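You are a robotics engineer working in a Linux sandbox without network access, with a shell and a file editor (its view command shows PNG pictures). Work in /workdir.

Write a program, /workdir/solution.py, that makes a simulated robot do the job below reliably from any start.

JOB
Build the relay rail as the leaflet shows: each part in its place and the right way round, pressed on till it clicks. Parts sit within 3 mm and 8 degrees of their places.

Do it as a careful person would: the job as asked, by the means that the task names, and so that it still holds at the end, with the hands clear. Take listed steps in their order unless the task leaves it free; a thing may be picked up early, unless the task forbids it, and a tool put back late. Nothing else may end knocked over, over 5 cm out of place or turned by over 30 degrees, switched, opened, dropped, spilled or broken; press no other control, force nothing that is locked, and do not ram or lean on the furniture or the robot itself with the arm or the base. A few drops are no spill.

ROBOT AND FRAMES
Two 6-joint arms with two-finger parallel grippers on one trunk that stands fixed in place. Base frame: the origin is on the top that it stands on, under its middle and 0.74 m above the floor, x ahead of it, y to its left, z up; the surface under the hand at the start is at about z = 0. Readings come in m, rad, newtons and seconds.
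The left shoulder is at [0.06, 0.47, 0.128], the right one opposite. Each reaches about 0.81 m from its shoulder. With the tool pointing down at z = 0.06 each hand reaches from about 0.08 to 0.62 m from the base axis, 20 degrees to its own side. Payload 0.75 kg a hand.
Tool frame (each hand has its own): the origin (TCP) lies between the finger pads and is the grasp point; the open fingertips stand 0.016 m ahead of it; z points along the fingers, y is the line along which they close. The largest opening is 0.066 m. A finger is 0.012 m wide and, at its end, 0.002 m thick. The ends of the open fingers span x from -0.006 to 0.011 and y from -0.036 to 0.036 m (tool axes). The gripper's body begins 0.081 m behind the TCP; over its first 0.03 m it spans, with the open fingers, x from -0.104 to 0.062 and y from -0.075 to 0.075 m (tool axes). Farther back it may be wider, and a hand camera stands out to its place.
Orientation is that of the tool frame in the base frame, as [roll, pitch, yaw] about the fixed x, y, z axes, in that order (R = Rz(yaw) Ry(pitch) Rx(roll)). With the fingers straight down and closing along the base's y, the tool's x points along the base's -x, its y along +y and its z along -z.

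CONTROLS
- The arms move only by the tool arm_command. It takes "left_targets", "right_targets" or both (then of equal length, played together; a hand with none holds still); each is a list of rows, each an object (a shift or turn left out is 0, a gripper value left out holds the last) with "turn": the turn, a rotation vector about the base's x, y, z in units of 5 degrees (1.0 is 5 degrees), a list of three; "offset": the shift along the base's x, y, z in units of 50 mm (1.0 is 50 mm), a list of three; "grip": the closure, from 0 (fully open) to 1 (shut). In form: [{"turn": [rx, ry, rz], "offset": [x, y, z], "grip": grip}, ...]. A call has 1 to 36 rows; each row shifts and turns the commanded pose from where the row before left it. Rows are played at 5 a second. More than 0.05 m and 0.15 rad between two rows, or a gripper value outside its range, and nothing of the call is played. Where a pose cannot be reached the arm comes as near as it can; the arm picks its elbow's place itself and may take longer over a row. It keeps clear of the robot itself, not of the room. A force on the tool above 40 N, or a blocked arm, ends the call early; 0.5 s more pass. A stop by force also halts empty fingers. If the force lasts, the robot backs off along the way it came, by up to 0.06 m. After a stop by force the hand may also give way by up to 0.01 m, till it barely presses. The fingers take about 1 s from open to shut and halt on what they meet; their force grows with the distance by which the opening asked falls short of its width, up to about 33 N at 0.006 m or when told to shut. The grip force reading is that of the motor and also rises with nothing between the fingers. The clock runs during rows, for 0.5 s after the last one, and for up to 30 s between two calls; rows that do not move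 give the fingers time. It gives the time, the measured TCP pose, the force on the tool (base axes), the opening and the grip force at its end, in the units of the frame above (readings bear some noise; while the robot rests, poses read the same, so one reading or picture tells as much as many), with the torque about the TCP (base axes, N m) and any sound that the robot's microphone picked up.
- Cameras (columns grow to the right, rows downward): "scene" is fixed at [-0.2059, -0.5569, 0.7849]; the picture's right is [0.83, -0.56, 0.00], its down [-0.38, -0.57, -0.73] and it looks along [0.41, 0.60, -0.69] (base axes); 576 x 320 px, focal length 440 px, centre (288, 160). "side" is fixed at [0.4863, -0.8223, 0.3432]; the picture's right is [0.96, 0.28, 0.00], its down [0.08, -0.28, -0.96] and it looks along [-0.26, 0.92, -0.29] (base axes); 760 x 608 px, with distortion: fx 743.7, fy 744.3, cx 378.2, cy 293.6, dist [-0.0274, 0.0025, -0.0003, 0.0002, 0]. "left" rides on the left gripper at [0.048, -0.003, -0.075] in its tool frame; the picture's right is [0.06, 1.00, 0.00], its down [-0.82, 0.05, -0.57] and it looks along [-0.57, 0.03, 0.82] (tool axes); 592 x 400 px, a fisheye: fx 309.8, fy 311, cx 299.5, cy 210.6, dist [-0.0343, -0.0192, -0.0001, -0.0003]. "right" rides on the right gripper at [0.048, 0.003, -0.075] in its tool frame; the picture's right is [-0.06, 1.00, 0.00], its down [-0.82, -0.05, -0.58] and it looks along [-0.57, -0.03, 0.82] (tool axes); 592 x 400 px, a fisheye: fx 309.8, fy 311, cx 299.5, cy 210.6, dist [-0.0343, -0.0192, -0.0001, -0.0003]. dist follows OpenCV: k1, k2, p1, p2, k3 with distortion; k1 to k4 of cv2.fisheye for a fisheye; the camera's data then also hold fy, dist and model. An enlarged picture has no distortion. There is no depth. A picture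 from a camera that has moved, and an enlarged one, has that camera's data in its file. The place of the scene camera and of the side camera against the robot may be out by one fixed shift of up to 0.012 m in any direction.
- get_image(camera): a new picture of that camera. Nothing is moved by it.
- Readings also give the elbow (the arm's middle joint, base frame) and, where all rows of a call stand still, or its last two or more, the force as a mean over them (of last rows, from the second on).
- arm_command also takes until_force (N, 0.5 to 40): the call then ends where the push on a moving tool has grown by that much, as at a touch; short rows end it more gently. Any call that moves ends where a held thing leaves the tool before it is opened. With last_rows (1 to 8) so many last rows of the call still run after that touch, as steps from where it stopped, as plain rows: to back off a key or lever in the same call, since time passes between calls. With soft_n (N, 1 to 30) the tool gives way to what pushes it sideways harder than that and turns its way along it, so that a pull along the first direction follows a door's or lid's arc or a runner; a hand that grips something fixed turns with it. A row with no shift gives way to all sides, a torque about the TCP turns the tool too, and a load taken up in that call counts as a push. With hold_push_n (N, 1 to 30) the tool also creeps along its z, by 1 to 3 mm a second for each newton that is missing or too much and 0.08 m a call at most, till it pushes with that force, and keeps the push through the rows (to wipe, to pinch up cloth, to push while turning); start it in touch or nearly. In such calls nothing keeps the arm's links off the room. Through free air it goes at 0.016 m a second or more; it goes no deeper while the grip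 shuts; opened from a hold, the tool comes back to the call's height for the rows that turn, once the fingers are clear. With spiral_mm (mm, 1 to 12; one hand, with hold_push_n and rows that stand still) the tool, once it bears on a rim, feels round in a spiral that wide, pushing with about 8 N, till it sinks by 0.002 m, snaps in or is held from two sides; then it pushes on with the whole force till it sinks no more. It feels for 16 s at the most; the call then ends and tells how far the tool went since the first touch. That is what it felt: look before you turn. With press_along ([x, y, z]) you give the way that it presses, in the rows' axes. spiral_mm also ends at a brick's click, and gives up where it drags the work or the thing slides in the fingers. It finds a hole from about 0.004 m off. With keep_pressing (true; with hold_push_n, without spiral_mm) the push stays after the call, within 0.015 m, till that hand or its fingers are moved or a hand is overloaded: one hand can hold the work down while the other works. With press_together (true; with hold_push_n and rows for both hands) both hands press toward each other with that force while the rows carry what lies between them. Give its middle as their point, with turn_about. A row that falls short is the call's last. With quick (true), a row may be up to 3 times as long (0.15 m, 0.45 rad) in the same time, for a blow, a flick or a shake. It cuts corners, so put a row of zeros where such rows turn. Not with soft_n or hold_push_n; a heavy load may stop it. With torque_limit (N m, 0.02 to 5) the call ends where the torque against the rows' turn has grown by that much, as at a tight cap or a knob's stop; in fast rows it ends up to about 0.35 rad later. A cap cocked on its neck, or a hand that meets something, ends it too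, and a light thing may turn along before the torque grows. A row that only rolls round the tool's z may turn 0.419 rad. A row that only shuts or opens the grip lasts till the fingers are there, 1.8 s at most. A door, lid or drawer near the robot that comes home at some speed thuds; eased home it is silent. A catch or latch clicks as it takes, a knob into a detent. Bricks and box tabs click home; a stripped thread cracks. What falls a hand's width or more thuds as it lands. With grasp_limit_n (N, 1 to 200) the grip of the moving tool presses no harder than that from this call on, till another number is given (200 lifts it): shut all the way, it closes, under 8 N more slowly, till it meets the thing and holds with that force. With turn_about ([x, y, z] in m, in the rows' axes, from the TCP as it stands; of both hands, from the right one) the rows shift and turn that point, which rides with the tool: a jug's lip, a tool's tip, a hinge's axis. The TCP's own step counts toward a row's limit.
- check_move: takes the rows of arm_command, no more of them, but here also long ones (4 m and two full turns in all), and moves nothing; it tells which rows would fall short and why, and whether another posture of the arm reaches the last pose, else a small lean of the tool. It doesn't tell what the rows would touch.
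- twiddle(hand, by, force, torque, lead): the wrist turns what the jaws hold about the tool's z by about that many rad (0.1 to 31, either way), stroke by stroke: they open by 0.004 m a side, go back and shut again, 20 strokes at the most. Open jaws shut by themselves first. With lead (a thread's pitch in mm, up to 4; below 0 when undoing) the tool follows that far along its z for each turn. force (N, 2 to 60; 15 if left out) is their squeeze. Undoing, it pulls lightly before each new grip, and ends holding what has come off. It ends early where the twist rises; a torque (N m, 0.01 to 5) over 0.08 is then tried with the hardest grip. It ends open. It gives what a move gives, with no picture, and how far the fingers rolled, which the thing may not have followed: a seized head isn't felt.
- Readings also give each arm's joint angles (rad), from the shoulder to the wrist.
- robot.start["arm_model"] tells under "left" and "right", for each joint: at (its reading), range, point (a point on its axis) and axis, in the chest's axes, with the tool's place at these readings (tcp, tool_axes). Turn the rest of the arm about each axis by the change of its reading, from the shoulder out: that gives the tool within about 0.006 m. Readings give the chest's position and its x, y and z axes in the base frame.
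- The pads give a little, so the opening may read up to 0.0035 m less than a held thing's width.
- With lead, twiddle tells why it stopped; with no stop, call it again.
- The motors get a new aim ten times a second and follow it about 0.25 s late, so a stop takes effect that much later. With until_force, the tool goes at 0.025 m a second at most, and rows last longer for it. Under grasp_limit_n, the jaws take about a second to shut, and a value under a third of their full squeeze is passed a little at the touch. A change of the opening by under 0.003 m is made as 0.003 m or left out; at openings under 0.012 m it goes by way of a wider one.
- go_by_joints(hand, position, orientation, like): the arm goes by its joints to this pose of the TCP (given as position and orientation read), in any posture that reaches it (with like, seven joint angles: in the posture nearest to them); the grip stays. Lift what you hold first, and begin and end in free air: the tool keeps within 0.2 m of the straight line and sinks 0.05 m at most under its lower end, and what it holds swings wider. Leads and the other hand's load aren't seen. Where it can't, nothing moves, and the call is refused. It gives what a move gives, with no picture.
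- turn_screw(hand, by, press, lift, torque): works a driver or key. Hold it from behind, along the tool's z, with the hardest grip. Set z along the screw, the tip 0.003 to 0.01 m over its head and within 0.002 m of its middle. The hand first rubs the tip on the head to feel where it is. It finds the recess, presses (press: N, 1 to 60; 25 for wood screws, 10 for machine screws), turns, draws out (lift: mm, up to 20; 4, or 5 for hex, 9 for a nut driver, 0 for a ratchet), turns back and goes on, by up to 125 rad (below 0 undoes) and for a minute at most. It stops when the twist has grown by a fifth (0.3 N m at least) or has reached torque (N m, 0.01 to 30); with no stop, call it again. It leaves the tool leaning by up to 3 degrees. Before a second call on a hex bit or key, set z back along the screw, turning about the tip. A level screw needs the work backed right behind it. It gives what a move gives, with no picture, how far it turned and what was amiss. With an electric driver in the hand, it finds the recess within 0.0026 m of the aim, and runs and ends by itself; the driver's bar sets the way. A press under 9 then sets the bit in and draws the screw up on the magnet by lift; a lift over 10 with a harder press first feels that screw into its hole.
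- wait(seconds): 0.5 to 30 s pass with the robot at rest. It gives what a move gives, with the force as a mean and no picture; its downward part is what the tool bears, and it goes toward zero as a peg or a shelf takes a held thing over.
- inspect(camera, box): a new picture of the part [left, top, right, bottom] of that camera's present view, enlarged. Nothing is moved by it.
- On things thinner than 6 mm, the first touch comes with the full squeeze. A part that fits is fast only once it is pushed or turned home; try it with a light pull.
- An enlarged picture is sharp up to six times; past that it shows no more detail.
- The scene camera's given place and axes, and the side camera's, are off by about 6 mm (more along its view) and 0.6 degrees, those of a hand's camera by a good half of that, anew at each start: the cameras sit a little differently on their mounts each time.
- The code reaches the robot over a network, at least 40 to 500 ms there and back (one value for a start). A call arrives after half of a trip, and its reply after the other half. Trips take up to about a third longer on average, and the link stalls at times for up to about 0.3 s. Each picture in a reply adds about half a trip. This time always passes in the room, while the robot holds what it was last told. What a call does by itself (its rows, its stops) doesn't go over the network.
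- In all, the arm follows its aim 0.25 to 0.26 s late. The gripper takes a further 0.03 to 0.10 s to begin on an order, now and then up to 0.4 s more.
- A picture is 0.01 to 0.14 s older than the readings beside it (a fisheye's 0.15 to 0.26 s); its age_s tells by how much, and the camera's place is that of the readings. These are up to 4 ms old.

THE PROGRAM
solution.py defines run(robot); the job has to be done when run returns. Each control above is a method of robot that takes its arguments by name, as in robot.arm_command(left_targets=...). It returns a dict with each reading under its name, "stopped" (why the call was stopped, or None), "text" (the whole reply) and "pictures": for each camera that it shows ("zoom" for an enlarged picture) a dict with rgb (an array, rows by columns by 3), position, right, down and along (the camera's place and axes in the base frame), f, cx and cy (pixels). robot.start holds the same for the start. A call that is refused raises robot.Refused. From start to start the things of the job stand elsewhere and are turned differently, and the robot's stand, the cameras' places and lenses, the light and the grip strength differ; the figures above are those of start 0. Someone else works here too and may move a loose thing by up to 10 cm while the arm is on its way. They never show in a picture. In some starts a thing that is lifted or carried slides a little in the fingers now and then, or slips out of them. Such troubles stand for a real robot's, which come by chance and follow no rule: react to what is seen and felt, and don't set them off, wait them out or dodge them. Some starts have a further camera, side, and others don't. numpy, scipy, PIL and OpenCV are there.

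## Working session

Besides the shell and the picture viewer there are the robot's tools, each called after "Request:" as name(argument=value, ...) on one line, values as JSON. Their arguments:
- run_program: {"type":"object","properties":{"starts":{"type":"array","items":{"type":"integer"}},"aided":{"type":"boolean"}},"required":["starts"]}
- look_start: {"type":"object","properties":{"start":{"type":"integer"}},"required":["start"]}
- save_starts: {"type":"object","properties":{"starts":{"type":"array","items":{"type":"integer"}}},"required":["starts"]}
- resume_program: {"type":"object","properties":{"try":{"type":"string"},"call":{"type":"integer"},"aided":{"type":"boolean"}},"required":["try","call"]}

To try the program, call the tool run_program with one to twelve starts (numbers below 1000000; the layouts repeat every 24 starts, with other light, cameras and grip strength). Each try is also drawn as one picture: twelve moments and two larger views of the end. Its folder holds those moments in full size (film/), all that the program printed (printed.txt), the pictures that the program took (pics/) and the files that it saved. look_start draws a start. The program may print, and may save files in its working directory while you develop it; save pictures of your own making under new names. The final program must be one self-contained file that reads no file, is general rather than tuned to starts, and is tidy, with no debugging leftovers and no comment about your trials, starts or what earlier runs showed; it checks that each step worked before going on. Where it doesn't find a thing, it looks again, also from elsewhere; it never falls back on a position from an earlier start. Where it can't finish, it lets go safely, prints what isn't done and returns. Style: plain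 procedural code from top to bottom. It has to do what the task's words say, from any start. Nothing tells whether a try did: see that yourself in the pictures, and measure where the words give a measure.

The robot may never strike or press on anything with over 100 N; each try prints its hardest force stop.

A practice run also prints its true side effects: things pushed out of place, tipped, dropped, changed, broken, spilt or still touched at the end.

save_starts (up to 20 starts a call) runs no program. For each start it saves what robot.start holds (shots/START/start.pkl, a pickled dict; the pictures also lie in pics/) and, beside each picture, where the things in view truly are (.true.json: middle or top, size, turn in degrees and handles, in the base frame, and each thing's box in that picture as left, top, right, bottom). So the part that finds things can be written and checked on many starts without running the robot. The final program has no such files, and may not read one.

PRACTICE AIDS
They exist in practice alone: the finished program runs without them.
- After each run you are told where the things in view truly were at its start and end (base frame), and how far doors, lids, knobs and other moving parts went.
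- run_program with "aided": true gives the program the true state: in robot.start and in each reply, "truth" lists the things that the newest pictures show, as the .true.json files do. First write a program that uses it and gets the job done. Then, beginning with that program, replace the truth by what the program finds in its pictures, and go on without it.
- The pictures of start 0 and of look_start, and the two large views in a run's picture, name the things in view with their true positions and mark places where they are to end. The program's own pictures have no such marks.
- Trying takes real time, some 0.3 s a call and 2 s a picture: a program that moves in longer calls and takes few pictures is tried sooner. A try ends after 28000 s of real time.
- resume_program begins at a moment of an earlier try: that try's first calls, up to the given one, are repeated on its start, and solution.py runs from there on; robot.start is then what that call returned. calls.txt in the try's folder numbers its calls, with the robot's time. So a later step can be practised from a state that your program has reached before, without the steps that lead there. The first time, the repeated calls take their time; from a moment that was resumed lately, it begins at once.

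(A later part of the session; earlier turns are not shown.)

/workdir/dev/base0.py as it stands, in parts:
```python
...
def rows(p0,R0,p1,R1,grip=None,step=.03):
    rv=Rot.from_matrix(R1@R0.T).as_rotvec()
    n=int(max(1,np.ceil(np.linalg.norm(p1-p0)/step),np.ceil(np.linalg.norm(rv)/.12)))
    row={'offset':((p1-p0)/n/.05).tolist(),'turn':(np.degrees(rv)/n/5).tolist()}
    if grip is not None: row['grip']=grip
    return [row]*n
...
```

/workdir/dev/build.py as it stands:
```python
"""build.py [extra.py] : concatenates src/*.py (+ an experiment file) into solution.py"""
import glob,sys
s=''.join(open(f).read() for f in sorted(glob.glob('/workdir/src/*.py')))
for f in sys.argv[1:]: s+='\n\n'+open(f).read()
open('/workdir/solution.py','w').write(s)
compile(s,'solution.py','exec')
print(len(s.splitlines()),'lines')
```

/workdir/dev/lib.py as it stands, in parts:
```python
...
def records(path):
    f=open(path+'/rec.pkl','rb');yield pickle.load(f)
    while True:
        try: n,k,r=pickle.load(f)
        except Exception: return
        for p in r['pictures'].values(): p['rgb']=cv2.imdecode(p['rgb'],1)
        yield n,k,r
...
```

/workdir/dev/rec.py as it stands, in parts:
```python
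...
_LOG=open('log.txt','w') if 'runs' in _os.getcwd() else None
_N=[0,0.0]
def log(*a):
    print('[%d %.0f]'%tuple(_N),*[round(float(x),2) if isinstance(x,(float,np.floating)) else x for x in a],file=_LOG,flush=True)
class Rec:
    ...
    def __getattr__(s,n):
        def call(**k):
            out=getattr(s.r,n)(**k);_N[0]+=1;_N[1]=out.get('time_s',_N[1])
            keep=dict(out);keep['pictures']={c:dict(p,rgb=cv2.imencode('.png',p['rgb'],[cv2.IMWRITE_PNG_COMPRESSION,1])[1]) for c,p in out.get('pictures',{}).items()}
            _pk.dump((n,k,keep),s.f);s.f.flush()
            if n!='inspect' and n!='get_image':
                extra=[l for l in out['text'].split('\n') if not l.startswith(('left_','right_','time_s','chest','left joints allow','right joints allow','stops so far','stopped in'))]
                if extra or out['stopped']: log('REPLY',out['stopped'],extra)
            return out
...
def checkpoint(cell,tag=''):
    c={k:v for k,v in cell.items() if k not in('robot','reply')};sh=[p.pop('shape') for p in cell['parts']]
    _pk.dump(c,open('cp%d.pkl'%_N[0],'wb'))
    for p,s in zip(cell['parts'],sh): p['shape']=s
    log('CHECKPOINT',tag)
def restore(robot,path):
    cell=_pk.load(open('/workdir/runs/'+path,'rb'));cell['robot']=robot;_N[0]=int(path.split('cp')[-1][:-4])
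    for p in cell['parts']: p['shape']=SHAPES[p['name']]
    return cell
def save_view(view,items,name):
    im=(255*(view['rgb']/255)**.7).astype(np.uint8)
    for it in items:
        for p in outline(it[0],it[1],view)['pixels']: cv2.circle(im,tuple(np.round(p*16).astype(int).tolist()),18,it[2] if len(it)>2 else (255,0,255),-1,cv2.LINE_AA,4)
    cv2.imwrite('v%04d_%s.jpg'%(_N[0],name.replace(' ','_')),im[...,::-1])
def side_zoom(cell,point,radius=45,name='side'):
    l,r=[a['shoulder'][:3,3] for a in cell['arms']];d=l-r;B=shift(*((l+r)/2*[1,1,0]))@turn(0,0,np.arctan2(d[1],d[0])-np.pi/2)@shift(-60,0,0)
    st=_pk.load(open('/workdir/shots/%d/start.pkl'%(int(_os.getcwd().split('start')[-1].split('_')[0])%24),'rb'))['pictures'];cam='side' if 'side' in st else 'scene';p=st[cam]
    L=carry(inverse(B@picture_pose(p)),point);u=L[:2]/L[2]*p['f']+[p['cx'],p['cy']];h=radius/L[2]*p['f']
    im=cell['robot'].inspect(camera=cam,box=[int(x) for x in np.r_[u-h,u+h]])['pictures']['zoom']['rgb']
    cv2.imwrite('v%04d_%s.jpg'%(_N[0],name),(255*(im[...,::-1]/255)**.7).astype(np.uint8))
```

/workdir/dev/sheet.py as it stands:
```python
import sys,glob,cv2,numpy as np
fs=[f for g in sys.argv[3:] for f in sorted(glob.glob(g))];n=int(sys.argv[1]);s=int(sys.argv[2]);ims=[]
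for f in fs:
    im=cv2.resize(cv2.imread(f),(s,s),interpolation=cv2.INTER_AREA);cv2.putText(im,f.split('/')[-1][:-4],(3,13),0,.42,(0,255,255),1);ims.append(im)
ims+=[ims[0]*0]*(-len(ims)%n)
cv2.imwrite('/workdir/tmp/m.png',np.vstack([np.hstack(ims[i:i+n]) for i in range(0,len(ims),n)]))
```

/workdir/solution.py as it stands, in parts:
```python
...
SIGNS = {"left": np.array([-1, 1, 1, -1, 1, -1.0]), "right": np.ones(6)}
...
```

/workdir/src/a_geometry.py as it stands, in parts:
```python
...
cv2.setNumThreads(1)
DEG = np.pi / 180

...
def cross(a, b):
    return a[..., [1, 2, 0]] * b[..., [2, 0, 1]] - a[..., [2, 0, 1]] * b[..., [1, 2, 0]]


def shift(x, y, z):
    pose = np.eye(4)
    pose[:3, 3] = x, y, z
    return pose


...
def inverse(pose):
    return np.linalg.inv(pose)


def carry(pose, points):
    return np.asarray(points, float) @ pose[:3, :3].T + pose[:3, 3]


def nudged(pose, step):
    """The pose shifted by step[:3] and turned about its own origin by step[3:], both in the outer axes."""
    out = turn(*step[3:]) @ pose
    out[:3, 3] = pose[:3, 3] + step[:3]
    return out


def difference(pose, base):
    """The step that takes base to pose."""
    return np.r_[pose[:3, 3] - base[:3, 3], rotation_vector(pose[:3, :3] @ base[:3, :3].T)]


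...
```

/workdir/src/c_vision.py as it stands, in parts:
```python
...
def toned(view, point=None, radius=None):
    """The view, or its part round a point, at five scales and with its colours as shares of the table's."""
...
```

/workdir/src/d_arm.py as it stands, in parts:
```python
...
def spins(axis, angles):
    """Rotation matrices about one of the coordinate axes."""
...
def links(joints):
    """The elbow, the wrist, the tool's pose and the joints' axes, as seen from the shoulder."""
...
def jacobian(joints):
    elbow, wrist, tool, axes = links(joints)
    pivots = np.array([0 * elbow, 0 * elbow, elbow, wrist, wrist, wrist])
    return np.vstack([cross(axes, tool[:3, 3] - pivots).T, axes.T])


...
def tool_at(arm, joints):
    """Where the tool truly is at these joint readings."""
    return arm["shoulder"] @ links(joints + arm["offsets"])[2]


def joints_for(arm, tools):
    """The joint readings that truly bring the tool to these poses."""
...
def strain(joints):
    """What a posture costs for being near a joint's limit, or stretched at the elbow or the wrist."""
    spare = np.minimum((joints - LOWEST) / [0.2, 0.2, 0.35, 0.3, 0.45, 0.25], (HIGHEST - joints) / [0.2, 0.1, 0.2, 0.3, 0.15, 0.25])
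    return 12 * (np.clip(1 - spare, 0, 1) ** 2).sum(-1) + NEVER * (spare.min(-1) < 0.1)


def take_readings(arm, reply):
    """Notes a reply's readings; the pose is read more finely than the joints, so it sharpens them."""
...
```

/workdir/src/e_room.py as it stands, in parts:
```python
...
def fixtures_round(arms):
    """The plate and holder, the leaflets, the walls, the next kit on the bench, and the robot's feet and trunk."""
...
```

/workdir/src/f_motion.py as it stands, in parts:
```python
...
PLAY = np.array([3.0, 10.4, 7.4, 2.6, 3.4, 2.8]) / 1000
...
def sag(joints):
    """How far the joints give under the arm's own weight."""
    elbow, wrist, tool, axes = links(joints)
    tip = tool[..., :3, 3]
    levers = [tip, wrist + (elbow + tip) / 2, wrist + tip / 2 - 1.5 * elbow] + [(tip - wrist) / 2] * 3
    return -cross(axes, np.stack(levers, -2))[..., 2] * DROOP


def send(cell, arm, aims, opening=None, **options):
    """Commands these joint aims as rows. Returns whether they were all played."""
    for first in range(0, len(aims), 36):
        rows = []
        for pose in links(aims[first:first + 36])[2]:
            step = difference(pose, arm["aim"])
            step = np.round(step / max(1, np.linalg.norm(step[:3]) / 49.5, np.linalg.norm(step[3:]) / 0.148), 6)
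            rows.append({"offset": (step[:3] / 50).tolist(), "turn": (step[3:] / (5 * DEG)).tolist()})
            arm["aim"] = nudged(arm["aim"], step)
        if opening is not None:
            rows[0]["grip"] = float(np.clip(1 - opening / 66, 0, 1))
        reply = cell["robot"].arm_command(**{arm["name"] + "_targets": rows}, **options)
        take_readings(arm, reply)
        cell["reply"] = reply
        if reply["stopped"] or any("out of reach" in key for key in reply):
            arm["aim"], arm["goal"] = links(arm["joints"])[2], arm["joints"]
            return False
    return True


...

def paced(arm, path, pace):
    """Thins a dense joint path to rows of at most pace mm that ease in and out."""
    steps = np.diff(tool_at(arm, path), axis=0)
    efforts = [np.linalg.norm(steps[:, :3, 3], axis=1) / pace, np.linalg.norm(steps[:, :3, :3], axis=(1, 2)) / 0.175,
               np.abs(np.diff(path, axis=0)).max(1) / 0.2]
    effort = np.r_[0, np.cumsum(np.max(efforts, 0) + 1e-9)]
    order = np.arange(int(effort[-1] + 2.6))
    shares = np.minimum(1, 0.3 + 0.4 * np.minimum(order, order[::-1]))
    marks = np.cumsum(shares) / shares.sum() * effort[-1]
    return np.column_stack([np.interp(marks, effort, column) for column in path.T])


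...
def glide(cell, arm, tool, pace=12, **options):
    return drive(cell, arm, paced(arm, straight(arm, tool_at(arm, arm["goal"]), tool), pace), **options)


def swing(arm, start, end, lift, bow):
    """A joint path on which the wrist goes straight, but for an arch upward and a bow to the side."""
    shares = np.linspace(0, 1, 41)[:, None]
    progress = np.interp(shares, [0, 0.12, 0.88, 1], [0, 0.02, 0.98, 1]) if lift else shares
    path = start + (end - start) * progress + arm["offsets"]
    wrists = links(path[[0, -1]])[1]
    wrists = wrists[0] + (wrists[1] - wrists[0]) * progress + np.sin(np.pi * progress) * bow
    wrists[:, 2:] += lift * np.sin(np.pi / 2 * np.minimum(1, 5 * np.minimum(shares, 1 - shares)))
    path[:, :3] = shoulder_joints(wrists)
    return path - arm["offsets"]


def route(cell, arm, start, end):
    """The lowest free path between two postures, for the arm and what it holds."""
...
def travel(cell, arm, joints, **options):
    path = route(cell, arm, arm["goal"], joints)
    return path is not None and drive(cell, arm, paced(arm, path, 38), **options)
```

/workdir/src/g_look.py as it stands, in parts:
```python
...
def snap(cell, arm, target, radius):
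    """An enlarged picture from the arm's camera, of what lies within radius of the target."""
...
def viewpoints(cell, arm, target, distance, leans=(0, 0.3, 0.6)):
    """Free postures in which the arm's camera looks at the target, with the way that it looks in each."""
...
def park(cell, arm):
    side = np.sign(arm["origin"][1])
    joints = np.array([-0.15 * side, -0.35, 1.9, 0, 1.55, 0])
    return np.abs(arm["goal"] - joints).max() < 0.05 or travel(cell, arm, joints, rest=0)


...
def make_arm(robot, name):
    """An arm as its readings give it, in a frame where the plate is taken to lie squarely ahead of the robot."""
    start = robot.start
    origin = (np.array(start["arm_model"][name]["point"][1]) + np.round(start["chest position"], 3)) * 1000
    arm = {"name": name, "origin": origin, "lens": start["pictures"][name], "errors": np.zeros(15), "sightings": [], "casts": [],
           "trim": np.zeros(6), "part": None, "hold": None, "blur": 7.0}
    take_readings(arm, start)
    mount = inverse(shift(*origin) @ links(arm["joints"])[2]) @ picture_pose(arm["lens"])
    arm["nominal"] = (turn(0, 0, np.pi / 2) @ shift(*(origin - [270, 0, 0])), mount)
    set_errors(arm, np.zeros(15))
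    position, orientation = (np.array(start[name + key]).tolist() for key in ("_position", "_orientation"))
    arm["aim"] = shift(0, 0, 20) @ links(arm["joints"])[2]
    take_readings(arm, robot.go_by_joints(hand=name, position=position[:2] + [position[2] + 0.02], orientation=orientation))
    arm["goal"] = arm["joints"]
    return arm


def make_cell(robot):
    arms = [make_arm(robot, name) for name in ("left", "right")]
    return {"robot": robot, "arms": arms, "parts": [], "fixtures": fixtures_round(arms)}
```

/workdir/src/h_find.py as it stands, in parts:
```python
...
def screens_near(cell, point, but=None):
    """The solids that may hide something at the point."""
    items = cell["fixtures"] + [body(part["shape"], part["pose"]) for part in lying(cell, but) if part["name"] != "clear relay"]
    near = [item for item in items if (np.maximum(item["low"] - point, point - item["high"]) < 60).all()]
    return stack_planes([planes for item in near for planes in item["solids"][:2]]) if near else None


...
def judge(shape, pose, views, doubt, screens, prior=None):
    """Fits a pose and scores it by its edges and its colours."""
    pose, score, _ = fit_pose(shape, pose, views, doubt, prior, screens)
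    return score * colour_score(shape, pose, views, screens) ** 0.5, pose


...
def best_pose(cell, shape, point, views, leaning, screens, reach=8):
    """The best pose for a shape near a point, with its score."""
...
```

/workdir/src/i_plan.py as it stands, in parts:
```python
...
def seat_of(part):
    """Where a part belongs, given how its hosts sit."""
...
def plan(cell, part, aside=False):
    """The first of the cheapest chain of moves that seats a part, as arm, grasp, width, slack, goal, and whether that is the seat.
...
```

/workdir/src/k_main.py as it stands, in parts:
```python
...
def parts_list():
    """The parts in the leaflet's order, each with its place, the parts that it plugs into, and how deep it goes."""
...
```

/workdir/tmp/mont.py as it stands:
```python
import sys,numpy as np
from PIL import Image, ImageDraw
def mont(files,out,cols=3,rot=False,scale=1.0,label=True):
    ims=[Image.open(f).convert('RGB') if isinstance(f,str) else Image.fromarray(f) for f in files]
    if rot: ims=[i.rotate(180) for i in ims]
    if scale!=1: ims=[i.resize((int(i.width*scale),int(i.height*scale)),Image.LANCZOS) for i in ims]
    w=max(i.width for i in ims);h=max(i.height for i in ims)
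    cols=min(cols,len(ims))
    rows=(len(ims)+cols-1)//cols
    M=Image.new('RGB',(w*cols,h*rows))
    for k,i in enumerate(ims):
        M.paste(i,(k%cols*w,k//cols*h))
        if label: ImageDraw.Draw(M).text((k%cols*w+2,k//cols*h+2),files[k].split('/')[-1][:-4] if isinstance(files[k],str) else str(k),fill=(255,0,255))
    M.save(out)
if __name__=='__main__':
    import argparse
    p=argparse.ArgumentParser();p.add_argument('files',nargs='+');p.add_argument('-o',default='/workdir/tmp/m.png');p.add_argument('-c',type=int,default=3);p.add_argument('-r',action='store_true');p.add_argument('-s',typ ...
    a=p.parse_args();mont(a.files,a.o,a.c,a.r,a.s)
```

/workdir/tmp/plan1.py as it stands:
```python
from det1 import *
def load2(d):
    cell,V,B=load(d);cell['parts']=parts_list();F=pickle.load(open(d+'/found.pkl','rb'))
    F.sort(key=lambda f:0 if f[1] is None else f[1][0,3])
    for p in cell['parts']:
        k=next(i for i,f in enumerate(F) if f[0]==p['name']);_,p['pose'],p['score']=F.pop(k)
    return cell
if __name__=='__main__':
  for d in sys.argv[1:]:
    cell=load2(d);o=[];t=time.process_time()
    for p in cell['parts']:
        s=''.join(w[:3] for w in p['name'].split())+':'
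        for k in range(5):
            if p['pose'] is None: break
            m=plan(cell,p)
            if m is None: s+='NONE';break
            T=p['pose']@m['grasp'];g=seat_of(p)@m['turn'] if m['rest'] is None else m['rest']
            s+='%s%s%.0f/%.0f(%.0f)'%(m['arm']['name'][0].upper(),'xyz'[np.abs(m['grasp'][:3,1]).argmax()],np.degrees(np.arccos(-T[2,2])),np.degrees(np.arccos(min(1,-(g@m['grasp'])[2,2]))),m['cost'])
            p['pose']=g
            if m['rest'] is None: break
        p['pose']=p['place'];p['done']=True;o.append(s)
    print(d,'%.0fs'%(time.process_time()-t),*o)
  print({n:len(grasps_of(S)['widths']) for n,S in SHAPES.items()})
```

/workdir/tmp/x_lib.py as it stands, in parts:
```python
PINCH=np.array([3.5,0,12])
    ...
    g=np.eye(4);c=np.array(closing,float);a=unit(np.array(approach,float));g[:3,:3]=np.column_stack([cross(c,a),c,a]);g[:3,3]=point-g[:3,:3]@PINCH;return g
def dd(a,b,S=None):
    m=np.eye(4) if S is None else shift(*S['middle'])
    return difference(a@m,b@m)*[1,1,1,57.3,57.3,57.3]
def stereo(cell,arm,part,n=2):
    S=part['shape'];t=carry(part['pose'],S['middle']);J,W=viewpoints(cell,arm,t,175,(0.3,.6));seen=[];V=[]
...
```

```bash
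cd /workdir && python - <<'E'
s=open('src/f_motion.py').read()
a=s.index('def send(');b=s.index('def paced(')
s=s[:a]+'''def command(cell, arm, rows):
    """Plays rows and notes the readings and sounds. Returns whether all of them were played."""
    reply = cell["robot"].arm_command(**{arm["name"] + "_targets": rows})
    take_readings(arm, reply)
    cell["heard"] += reply.get("heard", "") + " "
    if reply["stopped"] or any("out of reach" in key for key in reply):
        arm.update(aim=links(arm["joints"] - sag(arm["joints"]))[2], goal=arm["joints"], in_step=False)
        return False
    return True


def grip(cell, arm, opening):
    command(cell, arm, [{"grip": float(np.clip(1 - opening / 66, 0, 1))}])


def drive(cell, arm, path, opening=None, rest=1, force=0.0):
    """Follows a joint path, aiming beyond it by the joints' friction and sag, and by what bears down with force (N)."""
    path = np.vstack([arm["goal"], path])
    ways = np.clip(np.diff(path, axis=0) / 0.0004, -1, 1)
    joints, load = path[-1] + arm["offsets"], np.array([0, 0, -force])
    torques = jacobian(joints).T @ np.r_[load, cross(links(joints)[2][:3, :3] @ PINCH, load)]
    aims = path + np.vstack([ways[:1], ways]) * PLAY - sag(path) + arm["trim"] + torques / STIFFNESS
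    arm["goal"], rows = path[-1], []
    for pose in links(aims)[2]:
        step = difference(pose, arm["aim"])
        step = np.round(step / max(1, np.linalg.norm(step[:3]) / 49.5, np.linalg.norm(step[3:]) / 0.148), 6)
        rows.append({"offset": (step[:3] / 50).tolist(), "turn": (step[3:] / (5 * DEG)).tolist()})
        arm["aim"] = nudged(arm["aim"], step)
    if opening is not None:
        rows[0]["grip"] = float(np.clip(1 - opening / 66, 0, 1))
    rows += [{"offset": [0, 0, 0]}] * rest
    return all(command(cell, arm, rows[first:first + 36]) for first in range(0, len(rows), 36))


def get_in_step(cell, arm):
    """Rises a little by the joints, after which the commanded pose is known again."""
    aim = shift(0, 0, 15) @ links(arm["joints"])[2]
    angles = [np.arctan2(aim[2, 1], aim[2, 2]), -np.arcsin(aim[2, 0]), np.arctan2(aim[1, 0], aim[0, 0])]
    try:
        take_readings(arm, cell["robot"].go_by_joints(hand=arm["name"], position=((aim[:3, 3] + arm["origin"]) / 1000).tolist(),
                                                      orientation=np.array(angles).tolist(),
                                                      like=np.insert(arm["joints"] * SIGNS[arm["name"]], 2, 0).tolist()))
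        arm.update(aim=aim, goal=arm["joints"], in_step=True)
    except cell["robot"].Refused:
        arm["goal"] = arm["joints"]


'''+s[b:]
s=s.replace('DROOP =','STIFFNESS = np.array([90, 310, 330, 75, 95, 13]) * 1000\nDROOP =')
s=s.replace('''def swing(''','''def tool_of(arm):
    return tool_at(arm, arm["joints"])


def lower(cell, arm, tool, heights, tolerance):
    """Comes down on a pose by way of these heights over it, mending the aim till the readings show the fingertips there."""
    for stage, height in enumerate(list(heights) + [0] * 4):
        if not glide(cell, arm, shift(0, 0, height) @ tool, 10):
            return False
        miss = carry(tool_of(arm), PINCH) - carry(tool, PINCH)
        arm["trim"] = np.clip(arm["trim"] + max(0.8 - 0.2 * stage, 0.35) * (arm["goal"] - arm["joints"]), -0.03, 0.03)
        arm["goal"] = arm["joints"]
        if height == 0 and np.linalg.norm(miss / tolerance) < 1:
            break
    return True


def swing(''')
s=s.replace('''    path = route(cell, arm, arm["goal"], joints)
''','''    if not arm["in_step"]:
        get_in_step(cell, arm)
    arm["trim"] = arm["trim"] * np.exp(-2 * np.abs(joints - arm["goal"]).max())
    path = route(cell, arm, arm["goal"], joints)
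''')
open('src/f_motion.py','w').write(s)
s=open('src/g_look.py').read()
a=s.index('    position, orientation = (np.array(start[name');b=s.index('    return arm\n')
s=s[:a]+'    arm.update(aim=links(arm["joints"])[2], goal=arm["joints"], in_step=False)\n'+s[b:]
s=s.replace('"parts": [], "fixtures": fixtures_round(arms)}','"parts": parts_list(), "fixtures": fixtures_round(arms), "heard": ""}')
open('src/g_look.py','w').write(s)
E
cat > src/j_handle.py <<'E'


# ---------------------------------------------------------------- handling

def middle_of(part):
    return carry(part["pose"], part["shape"]["middle"])


def radius_of(part):
    return np.linalg.norm(part["shape"]["size"]) / 2


def belief(axis, shift_along, shift_across, turn_about, turn_across):
    """A 6 x 6 weight from the doubts (mm and degrees) along and across an axis."""
    on, off = np.outer(axis, axis), np.eye(3) - np.outer(axis, axis)
    return (np.kron(np.diag([shift_along, turn_about * DEG]) ** 2 > 0, np.zeros((3, 3)))
            + np.kron(np.diag([shift_along ** -2, (turn_about * DEG) ** -2]), on) + np.kron(np.diag([shift_across ** -2, (turn_across * DEG) ** -2]), off))


def call_on(cell, arm):
    """Gets the other arm out of this one's way."""
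    return all(park(cell, other) for other in cell["arms"] if other is not arm)


def look_round(cell, arm, point, distance, radius, count):
    """Views of a point from several sides."""
    call_on(cell, arm)
    (joints, ways), views, alike = viewpoints(cell, arm, point, distance), [], 0.0
    for _ in range(count if len(joints) else 0):
        best = (0.5 * np.abs(joints - arm["goal"]).max(1) + 0.1 * strain(joints) + 6 * alike).argmin()
        alike = np.maximum(alike, ways @ ways[best] - 0.75)
        if travel(cell, arm, joints[best], opening=66, rest=2):
            views.append(snap(cell, arm, point, radius))
    return views


def measure(cell, arm, part):
    views = [toned(view) for view in look_round(cell, arm, middle_of(part), 175, radius_of(part) + 14, 2)]
    screens = screens_near(cell, middle_of(part), part)
    score, pose = judge(part["shape"], part["pose"], views, 5, screens)
    if part["hosts"] or score < 0.5:
        score, pose = max((score, pose), best_pose(cell, part["shape"], middle_of(part), views, True, screens), key=lambda item: item[0])
    log("measure", part["name"], score, dd(pose, part["pose"], part["shape"]), "z", carry(pose, part["shape"]["corners"])[:, 2].min(), pose[2, :3])  # DEV
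    save_view(views[-1], [(part["shape"], pose)], "measure")  # DEV
    part["pose"] = pose
    return True


def glance(cell, arm, part, pose, weight):
    """Fits a part that is believed to be at a pose to a picture from where the hand is."""
    point = carry(pose, part["shape"]["middle"])
    view = toned(snap(cell, arm, point, radius_of(part) + 12))
    score, found = judge(part["shape"], pose, [view], 4, screens_near(cell, point, part), (pose, weight))
    log("glance", score, dd(found, pose, part["shape"]))  # DEV
    save_view(view, [(part["shape"], found)] + [(h["shape"], h["pose"], (0, 255, 255)) for h in part["hosts"] if h["done"]], "glance")  # DEV
    return score, found


def rise(cell, arm, height):
    arm["goal"] = arm["joints"]
    return glide(cell, arm, shift(0, 0, height) @ tool_of(arm), rest=2)


def take(cell, part, move):
    arm, grasp = move["arm"], move["grasp"]
    hover = shift(0, 0, 35) @ part["pose"] @ grasp
    if not (call_on(cell, arm) and travel(cell, arm, joints_for(arm, hover), opening=move["width"] + move["slack"], rest=2)):
        return False
    score, part["pose"] = glance(cell, arm, part, part["pose"], belief(UP, 0.5, 2, 3, 0.7))
    lower(cell, arm, part["pose"] @ grasp, (14, 5), 1.2)
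    step, closing = difference(inverse(part["pose"]) @ tool_of(arm), grasp), grasp[:3, 1]
    step = np.r_[step[:3] - closing * (step[:3] @ closing), closing * (step[3:] @ closing)]
    grip(cell, arm, 0)
    log("take", step[:3], "width", move["width"], arm["opening"])  # DEV
    side_zoom(cell, middle_of(part))  # DEV
    if abs(arm["opening"] + 1.2 - move["width"]) > 2.2:
        grip(cell, arm, move["width"] + move["slack"])
        rise(cell, arm, 35)
        return False
    arm["part"], arm["hold"] = part, inverse(nudged(grasp, step))
    return rise(cell, arm, 35)


def check_hold(cell, arm):
    tool = tool_of(arm)
    score, pose = glance(cell, arm, arm["part"], tool @ arm["hold"], belief(tool[:3, 1], 0.6, 1.0, 2.5, 0.8))
    arm["hold"] = inverse(tool) @ pose
    return score > 0.2


def let_go(cell, arm, slack):
    arm["part"]["pose"] = tool_of(arm) @ arm["hold"]
    grip(cell, arm, arm["opening"] + 1.2 + slack)
    arm["part"] = None
    rise(cell, arm, 35)


def put_down(cell, arm, rest):
    if not travel(cell, arm, joints_for(arm, shift(0, 0, 35) @ rest @ inverse(arm["hold"])), rest=2):
        return False
    check_hold(cell, arm)
    lower(cell, arm, shift(0, 0, 4) @ rest @ inverse(arm["hold"]), (), 3)
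    glide(cell, arm, shift(0, 0, -1) @ rest @ inverse(arm["hold"]), 3)
    log("put", dd(tool_of(arm) @ arm["hold"], rest))  # DEV
    let_go(cell, arm, 12)
    return True


def seat_part(cell, arm, part, extra):
    seat, depth = seat_of(part) @ extra, part["depth"]
    aside, hover = (0, depth + 25) if part["hosts"] else (5, 30)
    if not travel(cell, arm, joints_for(arm, shift(2 * aside, 0, hover) @ seat @ inverse(arm["hold"])), rest=2):
        return False
    check_hold(cell, arm)
    lower(cell, arm, shift(aside, 0, depth + 9) @ seat @ inverse(arm["hold"]), (), 9)
    lower(cell, arm, shift(0, 0, depth + 2.5) @ seat @ inverse(arm["hold"]), (3,), [0.6, 0.6, 1.5])
    log("entry", dd(tool_of(arm) @ arm["hold"], seat))  # DEV
    side_zoom(cell, seat[:3, 3] + [0, 0, 15], 35)  # DEV
    cell["heard"] = ""
    glide(cell, arm, shift(0, 0, 0.5) @ seat @ inverse(arm["hold"]), 3)
    for force in range(5, 33, 3):
        log("press", force - 3, dd(tool_of(arm) @ arm["hold"], seat), LAST[0][arm["name"] + "_ft_force"])  # DEV
        arm["goal"] = arm["joints"]
        if "snap" in cell["heard"] or not drive(cell, arm, [joints_for(arm, shift(0, 0, -1) @ tool_of(arm))], force=force):
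            break
    arm["goal"] = arm["joints"]
    drive(cell, arm, [arm["joints"]], force=4)
    side_zoom(cell, seat[:3, 3] + [0, 0, 15], 35)  # DEV
    let_go(cell, arm, 6)
    score, pose = glance(cell, arm, part, seat, belief(UP, 0.5, 2, 2, 0.7))
    part.update(pose=pose @ extra, done="snap" in cell["heard"] and "pop" not in cell["heard"])
    return part["done"]
E
sed -i 's/^DEG = np.pi \/ 180/DEG, UP = np.pi \/ 180, np.array([0, 0, 1.0])/' src/a_geometry.py
python - <<'E'
s=open('/workdir/src/j_handle.py').read()
a=s.index('    return (np.kron(np.diag([shift_along, turn');b=s.index('def call_on')
s=s[:a]+'''    return inverse(np.kron(np.diag([shift_along, turn_about * DEG]) ** 2, on) + np.kron(np.diag([shift_across, turn_across * DEG]) ** 2, off))


'''+s[b:]
open('/workdir/src/j_handle.py','w').write(s)
s=open('/workdir/dev/rec.py').read()
s=s.replace("_N[1]=out.get('time_s',_N[1])","_N[1]=out.get('time_s',_N[1]);LAST[0]=out").replace("_N=[0,0.0]","_N=[0,0.0];LAST=[None]")
s+='''def dd(a,b,S=None):
    m=np.eye(4) if S is None else shift(*S['middle'])
    return (difference(a@m,b@m)*[1,1,1,57.3,57.3,57.3]).round(1)
'''
open('/workdir/dev/rec.py','w').write(s)
E
cat > tmp/mkcp.py <<'E'
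from plan1 import *
for st in (0,1,28,31):
    d=f'runs/013_start{st}';cell=load2(d);n=int(open(d+'/calls.txt').read().split('\n')[-2].split()[0]);cell['heard']=''
    for a in cell['arms']: a['in_step']=True;a['trim']*=0
    for p in cell['parts']: p.pop('shape')
    pickle.dump(cell,open(d+f'/cp{n}.pkl','wb'));print(st,n)
E
python tmp/mkcp.py
cat > tmp/x_3.py <<'E'
def do(cell,k,aside=False):
    part=cell['parts'][k]
    for _ in range(3):
        m=plan(cell,part,aside)
        if m is None: log('no plan');return False
        measure(cell,m['arm'],part);m=plan(cell,part,aside)
        if m is None: log('no plan');return False
        log('PLAN',part['name'],m['arm']['name'],m['cost'],m['moves'],'pinch',carry(m['grasp'],PINCH),'approach',m['grasp'][:3,2])
        if not take(cell,part,m): return False
        if m['rest'] is None:
            ok=seat_part(cell,m['arm'],part,m['turn']);checkpoint(cell);return ok
        put_down(cell,m['arm'],m['rest'])
        if aside: checkpoint(cell);return True
def run(robot):
    cell=restore(robot,'013_start0/cp169.pkl')
    for k,a in ((0,0),(1,0),(14,1),(12,1),(2,0),(3,0),(4,0),(5,0)):
        if not do(cell,k,a): print('failed',k);break
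E
python dev/build.py tmp/x_3.py dev/rec.py
```

```text
0 169
1 169
28 281
31 290
1595 lines
```

Request:
resume_program(try="013_start0", call=169)

```text
start 0: the program ran to its end; ended at 414 s after 88 calls; force stops 0; side effects: none; picture: runs/016_start0/film.png
truly, at the start (base frame, m): end stop middle [0.198, 0.301, 0.021], turned -95.0 degrees; earth terminal middle [0.082, 0.091, 0.008], turned -105.0 degrees; neutral terminal middle [0.334, 0.183, 0.008], turned -103.0 degrees; line terminal middle [0.217, 0.193, 0.008], turned -110.0 degrees; line terminal middle [0.107, 0.254, 0.008], turned 138.0 degrees; fuse terminal middle [0.39, 0.286, 0.009], turned -159.0 degrees; rail power supply middle [0.109, -0.095, 0.018], turned -85.0 degrees; rail socket middle [0.309, -0.258, 0.016], turned 179.0 degrees; rail socket middle [0.217, -0.243, 0.016], turned 105.0 degrees; rail socket middle [0.36, -0.354, 0.01], turned -90.0 degrees; end stop middle [0.38, 0.389, 0.021], turned -69.0 degrees; terminal bridge middle [0.189, -0.017, 0.005], turned -104.0 degrees; fuse carrier middle [0.311, 0.047, 0.016], turned 91.0 degrees; lamp module middle [0.363, 0.048, 0.005], turned 107.0 degrees; lamp module middle [0.243, 0.055, 0.013], turned -36.0 degrees; lamp module middle [0.278, -0.06, 0.014], turned 1.0 degrees
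truly, at the end (base frame, m): end stop middle [0.198, 0.301, 0.021], turned -95.0 degrees; earth terminal middle [0.275, 0.111, 0.04], turned -90.0 degrees; neutral terminal middle [0.334, 0.183, 0.008], turned -103.0 degrees; line terminal middle [0.217, 0.193, 0.008], turned -110.0 degrees; line terminal middle [0.107, 0.254, 0.008], turned 138.0 degrees; fuse terminal middle [0.39, 0.286, 0.009], turned -159.0 degrees; rail power supply middle [0.109, -0.095, 0.018], turned -85.0 degrees; rail socket middle [0.309, -0.258, 0.016], turned 179.0 degrees; rail socket middle [0.217, -0.243, 0.016], turned 105.0 degrees; rail socket middle [0.36, -0.354, 0.01], turned -90.0 degrees; end stop middle [0.275, 0.124, 0.032], turned 90.0 degrees; terminal bridge middle [0.189, -0.017, 0.005], turned -104.0 degrees; fuse carrier middle [0.311, 0.047, 0.016], turned 91.0 degrees; lamp module middle [0.363, 0.048, 0.005], turned 107.0 degrees; lamp module middle [0.243, 0.055, 0.013], turned -36.0 degrees; lamp module middle [0.278, -0.06, 0.014], turned 1.0 degrees
failed 1
real 108 cpu 3
```

```bash
cd /workdir && sed 's/  */ /g' runs/016_start0/log.txt | cut -c1-200; python dev/sheet.py 5 300 'runs/016_start0/v02[0-9]*.jpg'
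```

```text
[173 269] measure end stop 0.57 [ 0. 0.2 0. -0. -0. 0.2] z -0.2 [ 0.01 -0. 1. ]
[173 269] PLAN end stop left 1.27 1 pinch [ 0. 0. 27.09] approach [ 0. -0. -1.]
[175 276] glance 0.74 [-0.2 -0.2 -0.6 0.4 -0. 0.2]
[181 286] take [ 0. 0.58 -0.77] width 10.0 8.8
[185 294] glance 0.64 [ 0.1 0.5 -0.1 -0.5 0.5 0. ]
[188 299] entry [ 0. -0.5 7.4 -0.1 -0.1 0.2]
[190 302] press 2 [ 0.3 0.3 0.5 -0.1 0.1 0.1] [-0.7, -0.8, 3.9]
[191 303] REPLY None ['heard: snap']
[191 303] press 5 [ 0.3 0.7 -0.8 0. -0. 0.2] [1.9, -2.0, 10.9]
[196 308] glance 0.71 [ 0.3 0.3 -0.7 -0.7 -0.1 0.2]
[196 308] CHECKPOINT 
[200 314] measure earth terminal 0.55 [ 0.1 -0. 0.7 -0.1 -0.8 0.1] z 0.24 [ 1. -0. 0.]
[200 314] PLAN earth terminal left 25.23 2 pinch [ 0. 0. 45.] approach [-1. 0. -0.]
[202 321] glance 0.77 [ 0.2 -0.4 -0.5 -0.4 0.1 0.1]
[207 330] take [ 0.13 0. -0.92] width 46.0 45.6
[211 336] glance 0.75 [-0.2 -0.2 1. 0. -0.2 -0.5]
[213 340] put [ 0.1 -0.1 0.1 -0.2 -0.2 -0.5]
[220 355] measure earth terminal 0.63 [-0.5 0.4 0.7 -0.3 -0.2 0. ] z 0.42 [ 1. 0.01 -0. ]
[220 355] PLAN earth terminal right 12.11 1 pinch [ 0. 0. 45.] approach [-0.64 0. -0.77]
[222 362] glance 0.75 [-0.6 -0.9 -0.3 -0.1 0.6 0.2]
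[229 373] take [-0.91 0. -0.18] width 46.0 45.6
[234 385] glance 0.55 [-0.4 -0.1 -0.4 0. 3.2 0.3]
[240 395] entry [ 1. 2.8 6.5 0. -0. -0.2]
[242 397] press 2 [-0.2 2.1 4.6 0.1 0.1 -0.3] [0.7, -6.5, 8.9]
[243 398] press 5 [-0.5 2.2 4.5 0.1 0.3 -0.3] [-1.3, -8.4, 9.8]
[244 399] press 8 [-0.6 2.1 4.4 0. 0.3 -0.3] [1.8, -4.3, 16.3]
[245 400] press 11 [-0.5 2.1 4.4 -0.2 0.3 -0.6] [-5.3, -16.0, 15.2]
[246 402] press 14 [-0.4 2. 4.2 -0.6 0.5 -0.8] [-1.9, -10.1, 18.5]
[247 403] press 17 [-0.4 1.9 4.1 -0.9 0.5 -1. ] [1.3, -4.0, 20.7]
[248 404] press 20 [-0.2 1.8 3.9 -1.3 0.5 -1.4] [-3.4, -10.3, 22.3]
[249 405] press 23 [-0.2 1.8 3.5 -1.7 0.6 -1.8] [-1.5, -7.0, 24.5]
[250 406] press 26 [ 0.1 1.6 3.3 -2.1 0.5 -2.3] [-1.8, -7.6, 27.1]
[251 408] press 29 [ 0.8 1.7 2.8 -3.1 0.5 -3.4] [-4.8, -12.9, 27.2]
[257 414] glance 0.7 [-0.5 -0. 0.1 -0.6 0.5 -0.2]
[257 414] CHECKPOINT 
```

View /workdir/tmp/m.png

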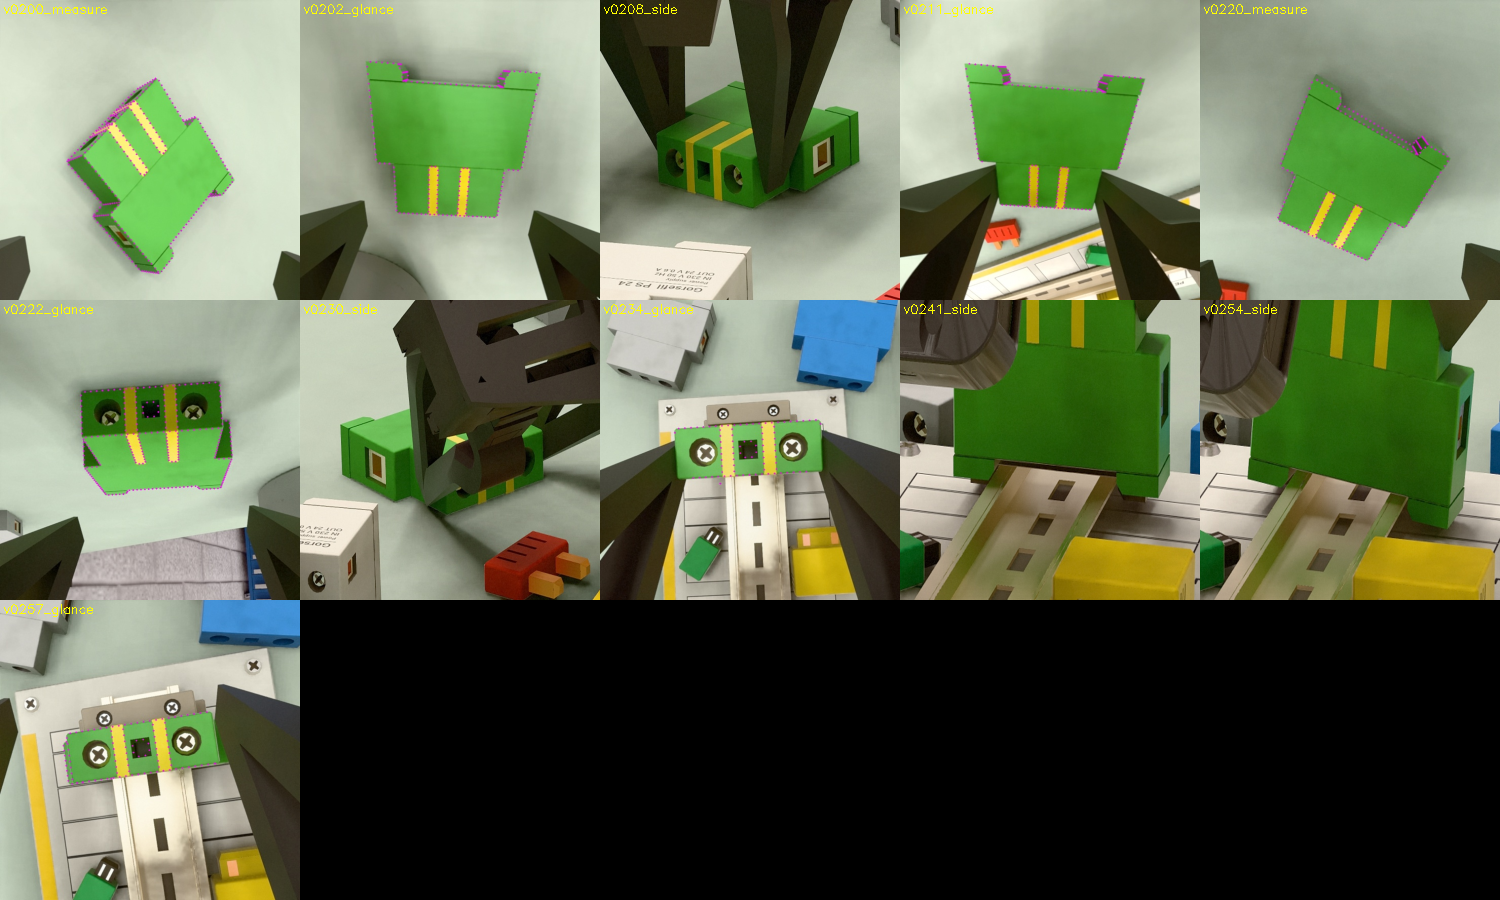

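```bash
cd /workdir && cat > tmp/ctl4.py <<'E'
import sys;sys.path.insert(0,"/workdir/dev")
from lib import *
NOM={'shoulder':np.eye(4),'offsets':0}
def calls(d,cp=None):
    R=records('/workdir/runs/'+d);st=next(R);n=0
    if cp: arms={a['name']:a for a in pickle.load(open('/workdir/runs/'+cp,'rb'))['arms']};n=int(cp.split('cp')[-1][:-4])
    else:
        class Rb: start=st
        arms={h:make_arm(Rb,h) for h in('left','right')}
    for name,k,r in R:
        n+=1
        if name=='go_by_joints':
            a=arms[k['hand']];a['aim']=shift(*(np.array(k['position'])*1000-a['origin']));ro,pi,ya=k['orientation'];a['aim'][:3,:3]=spins(2,ya)@spins(1,pi)@spins(0,ro);take_readings(a,r)
        if name!='arm_command': continue
        h='left' if 'left_targets' in k else 'right';a=arms[h];A=[a['aim']]
        for row in k[h+'_targets']:
            s=np.r_[np.array(row.get('offset',[0,0,0]))*50,np.array(row.get('turn',[0,0,0]))*5*DEG]
            if s.any(): a['aim']=nudged(a['aim'],s);A.append(a['aim'])
        q0=a['joints'];take_readings(a,r)
        if r['stopped']: a['aim']=links(a['joints']-sag(a['joints']))[2]
        w=np.r_[r[h+'_ft_force'],np.array(r[h+'_wrist_torque'])*1000]
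        yield dict(n=n,h=h,aims=joints_for(NOM,np.array(A)),q0=q0,q=a['joints'],tau=jacobian(a['joints']).T@w/1000)
if __name__=='__main__':
  np.set_printoptions(precision=1)
  for c in calls('016_start0','013_start0/cp169.pkl'):
    if 222<=c['n']<=240 and len(c['aims'])>1: print(c['n'],len(c['aims'])-1,'da',(c['aims'][-1]-c['aims'][0])*1e3,'dq',(c['q']-c['q0'])*1e3,'e',(c['aims'][-1]+sag(c['q'])-c['q'])*1e3)
  print(c['q'])
E
python tmp/ctl4.py | sed 's/  */ /g'
```

```text
223 5 da [ 3.4 38.9 13.7 25.8 -28.7 -57.6] dq [ 1. 46.6 4.1 18.1 -23.4 -40.2] e [ -0.1 12.2 6.9 10.1 -7.2 -14.1]
224 4 da [ -1.2 18.4 2.4 13.1 -13.7 -27.1] dq [ -0.3 18.4 5.2 24.3 -17.4 -43.5] e [-1.1 12.3 4.1 -1. -3.6 2.3]
225 4 da [ 0.4 9.9 -15.4 -7. -4.1 4.2] dq [-1.2 8.1 -2.8 -0.4 -8.7 -1.9] e [ 0.5 14.1 -8.5 -7.6 1.1 8.4]
226 3 da [ 3.6 0.8 15.2 -2.1 9.1 2.5] dq [ 0.2 1.9 4.7 -5.3 5.4 5.2] e [ 4. 12.9 2. -4.3 4.8 5.7]
227 3 da [ 0.3 -9.9 -16.1 2.9 -1.6 0.3] dq [ 1.6 -0.1 -14.4 0. 2.6 5.3] e [ 2.7 3.3 0.3 -1.5 0.7 0.7]
228 4 da [-4.4 1. 18.5 -0.2 -5.8 -7.1] dq [-0.3 -0.3 15.5 2.7 -5.3 -9. ] e [-1.4 4.4 3.3 -4.4 0.1 2.5]
231 6 da [ 0.6 -76.7 -24.9 -29.9 50.4 77.6] dq [ -0.5 -54.4 -7.3 -28.2 38.2 67.6] e [ 0.5 -18. -14.5 -4.4 9.5 8.4]
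232 36 da [ 1. -167. -97.4 -453.1 -594.7 4238.9] dq [ -1.5 -202.2 -109.2 -454.6 -583.2 4246.6] e [ 3. 17.8 -0.6 0.3 0.5 0.7]
233 3 da [-0.1 58. 93.4 -5.8 -7. 53.3] dq [ 1. 61.9 88.8 -16. -1.6 61.5] e [ 1.9 13.9 3.4 10.6 -5.2 -7.5]
235 5 da [ 17.1 52.4 -77.8 -86.8 48.3 88. ] dq [ 15.7 49.5 -63.3 -75.3 38.7 79.9] e [ 3.3 17.2 -11.1 -0.7 4.5 0.6]
236 4 da [ 4.5 24.9 -25.1 -3.2 1.5 6.1] dq [ 2.9 24.8 -20.5 -8.1 4.1 5.3] e [ 4.9 17.5 -15.7 4.2 1.8 1.4]
237 3 da [ 1.3 5.3 -0.5 13.7 -15.7 -10.7] dq [ -2.6 6.7 -4.7 10.1 -0.4 -13.6] e [ 8.9 16.1 -11.6 7.8 -13.4 4.2]
238 3 da [ 2.6 -21.5 16.6 -4.7 -5.4 10.7] dq [ -0. 0.2 6.5 1.6 -10.8 1.4] e [11.5 -5.5 -1.5 1.6 -8. 13.6]
239 3 da [ 1.7 -0.5 -16.2 -1.7 7.5 2.9] dq [-0.4 -0.5 -7.3 -4.6 10.1 -0. ] e [ 13.6 -5.5 -10.4 4.5 -10.5 16.5]
240 3 da [ 1.7 0.2 16.1 6.1 -9.7 2.5] dq [-0.4 1. 4.1 4.6 -9.1 2.7] e [ 15.7 -6.3 1.7 6. -11.1 16.2]
[1.1 0.6 1.3 0.4 0.7 2.6]
```

```bash
cd /workdir && cat > tmp/ctl5.py <<'E'
from ctl4 import *
np.set_printoptions(precision=1)
D=[]
for st in (0,1,13,15,28,31):
    C=[c for c in calls(f'013_start{st}') if 2<=len(c['aims'])<=3]
    for h in('left','right'):
        c=[x for x in C if x['h']==h];e=np.array([x['aims'][-1]+sag(x['q'])-x['q'] for x in c])*1e3;dq=np.array([x['q']-x['q0'] for x in c])*1e3;da=np.array([x['aims'][-1]-x['aims'][0] for x in c])*1e3
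        o=[]
        for j in range(6):
            m=(np.abs(dq[:,j])>1.2)&(dq[:,j]*da[:,j]>0);A=np.c_[np.sign(dq[m,j]),np.ones(m.sum())]
            if m.sum()<4: o.append('-');continue
            p=np.linalg.lstsq(A,e[m,j],rcond=None)[0];o.append('%4.1f%+5.1f~%.1f(%d)'%(*p,np.std(e[m,j]-A@p),m.sum()))
        print(st,h[0],*o)
    D+=C
pickle.dump(D,open('tmp/small.pkl','wb'))
import itertools
ims=[]
for j in range(6):
    im=np.zeros((400,400,3),np.uint8);cv2.line(im,(200,0),(200,400),(70,70,70));cv2.line(im,(0,200),(400,200),(70,70,70));cv2.line(im,(0,400),(400,0),(70,70,70))
    for x in D: cv2.circle(im,(int(200+8e3*(x['aims'][-1]+sag(x['q'])-x['q0'])[j]),int(200-8e3*(x['q']-x['q0'])[j])),1,(255,255,0),-1)
    ims.append(im)
mont(ims,'tmp/m.png',3)
E
python tmp/ctl5.py
```

```text
0 l  2.7 +0.5~2.2(21)  9.7 -0.4~3.6(22)  5.7 +1.2~4.9(43)  1.9 +0.2~1.5(22)  2.6 -1.5~3.6(34)  1.6 +0.6~2.1(36)
0 r  2.5 +0.9~3.3(19) 10.5 +2.5~5.9(21)  8.1 -3.2~6.6(30)  1.4 -0.6~2.2(18)  4.0 +0.7~4.0(25)  2.4 +1.8~3.7(18)
1 l  1.7 +3.1~1.3(23)  9.9 -0.5~3.2(22)  9.1 +1.9~5.8(21)  1.7 +1.4~2.1(29)  2.5 -0.3~2.3(33)  1.4 +2.7~3.0(33)
1 r  2.9 +3.6~3.1(20)  7.7 +1.1~2.5(20)  5.7 +1.2~3.1(25)  1.4 +0.5~1.3(24)  2.7 -1.9~2.7(25)  1.7 +3.3~3.6(25)
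13 l  1.9 -1.3~1.9(18)  9.1 -0.9~2.7(20)  6.2 +3.9~3.0(22)  1.8 -0.1~1.9(25)  1.8 -1.8~2.2(28)  1.2 -2.3~2.7(26)
13 r  2.0 +2.1~1.3(22)  7.7 +2.1~4.6(21)  5.6 -4.8~4.5(28)  2.3 -0.4~2.1(21)  2.8 +4.0~2.8(23)  1.9 +2.9~2.6(22)
15 l  2.6 +0.7~2.1(18)  9.6 -0.3~3.1(23)  7.2 -2.0~4.3(28)  1.8 -0.7~2.1(20)  2.4 +2.7~3.1(27)  1.4 -1.3~2.2(27)
15 r  2.6 +1.9~1.9(16)  8.5 +0.0~4.2(20)  6.8 -0.0~3.1(20)  2.2 -0.1~2.0(15)  2.2 +0.7~2.0(22)  3.2 +2.4~4.0(23)
28 l  2.2 -0.5~1.5(30) 10.1 -2.1~3.0(23)  5.9 -1.5~3.9(30)  1.7 +0.7~1.8(25)  2.5 +2.4~2.5(27)  1.8 -0.4~2.3(27)
28 r  3.1 -0.1~2.6(14)  9.8 +4.0~4.0(19)  8.4 -3.4~5.1(19)  2.0 -1.8~2.3(18)  2.6 +0.7~3.4(18)  3.2 +0.9~2.9(21)
31 l  2.2 -0.8~2.5(16)  8.2 -1.3~3.0(27)  5.0 +1.4~4.0(29)  1.9 -0.5~1.9(24)  1.7 -1.8~3.3(32)  2.1 -0.8~2.1(24)
31 r  1.9 +2.3~1.2(22)  9.6 +0.3~5.0(23)  6.4 +0.3~4.8(29)  1.6 -0.7~1.7(28)  3.1 +0.9~3.3(23)  1.7 +2.7~2.3(25)
```

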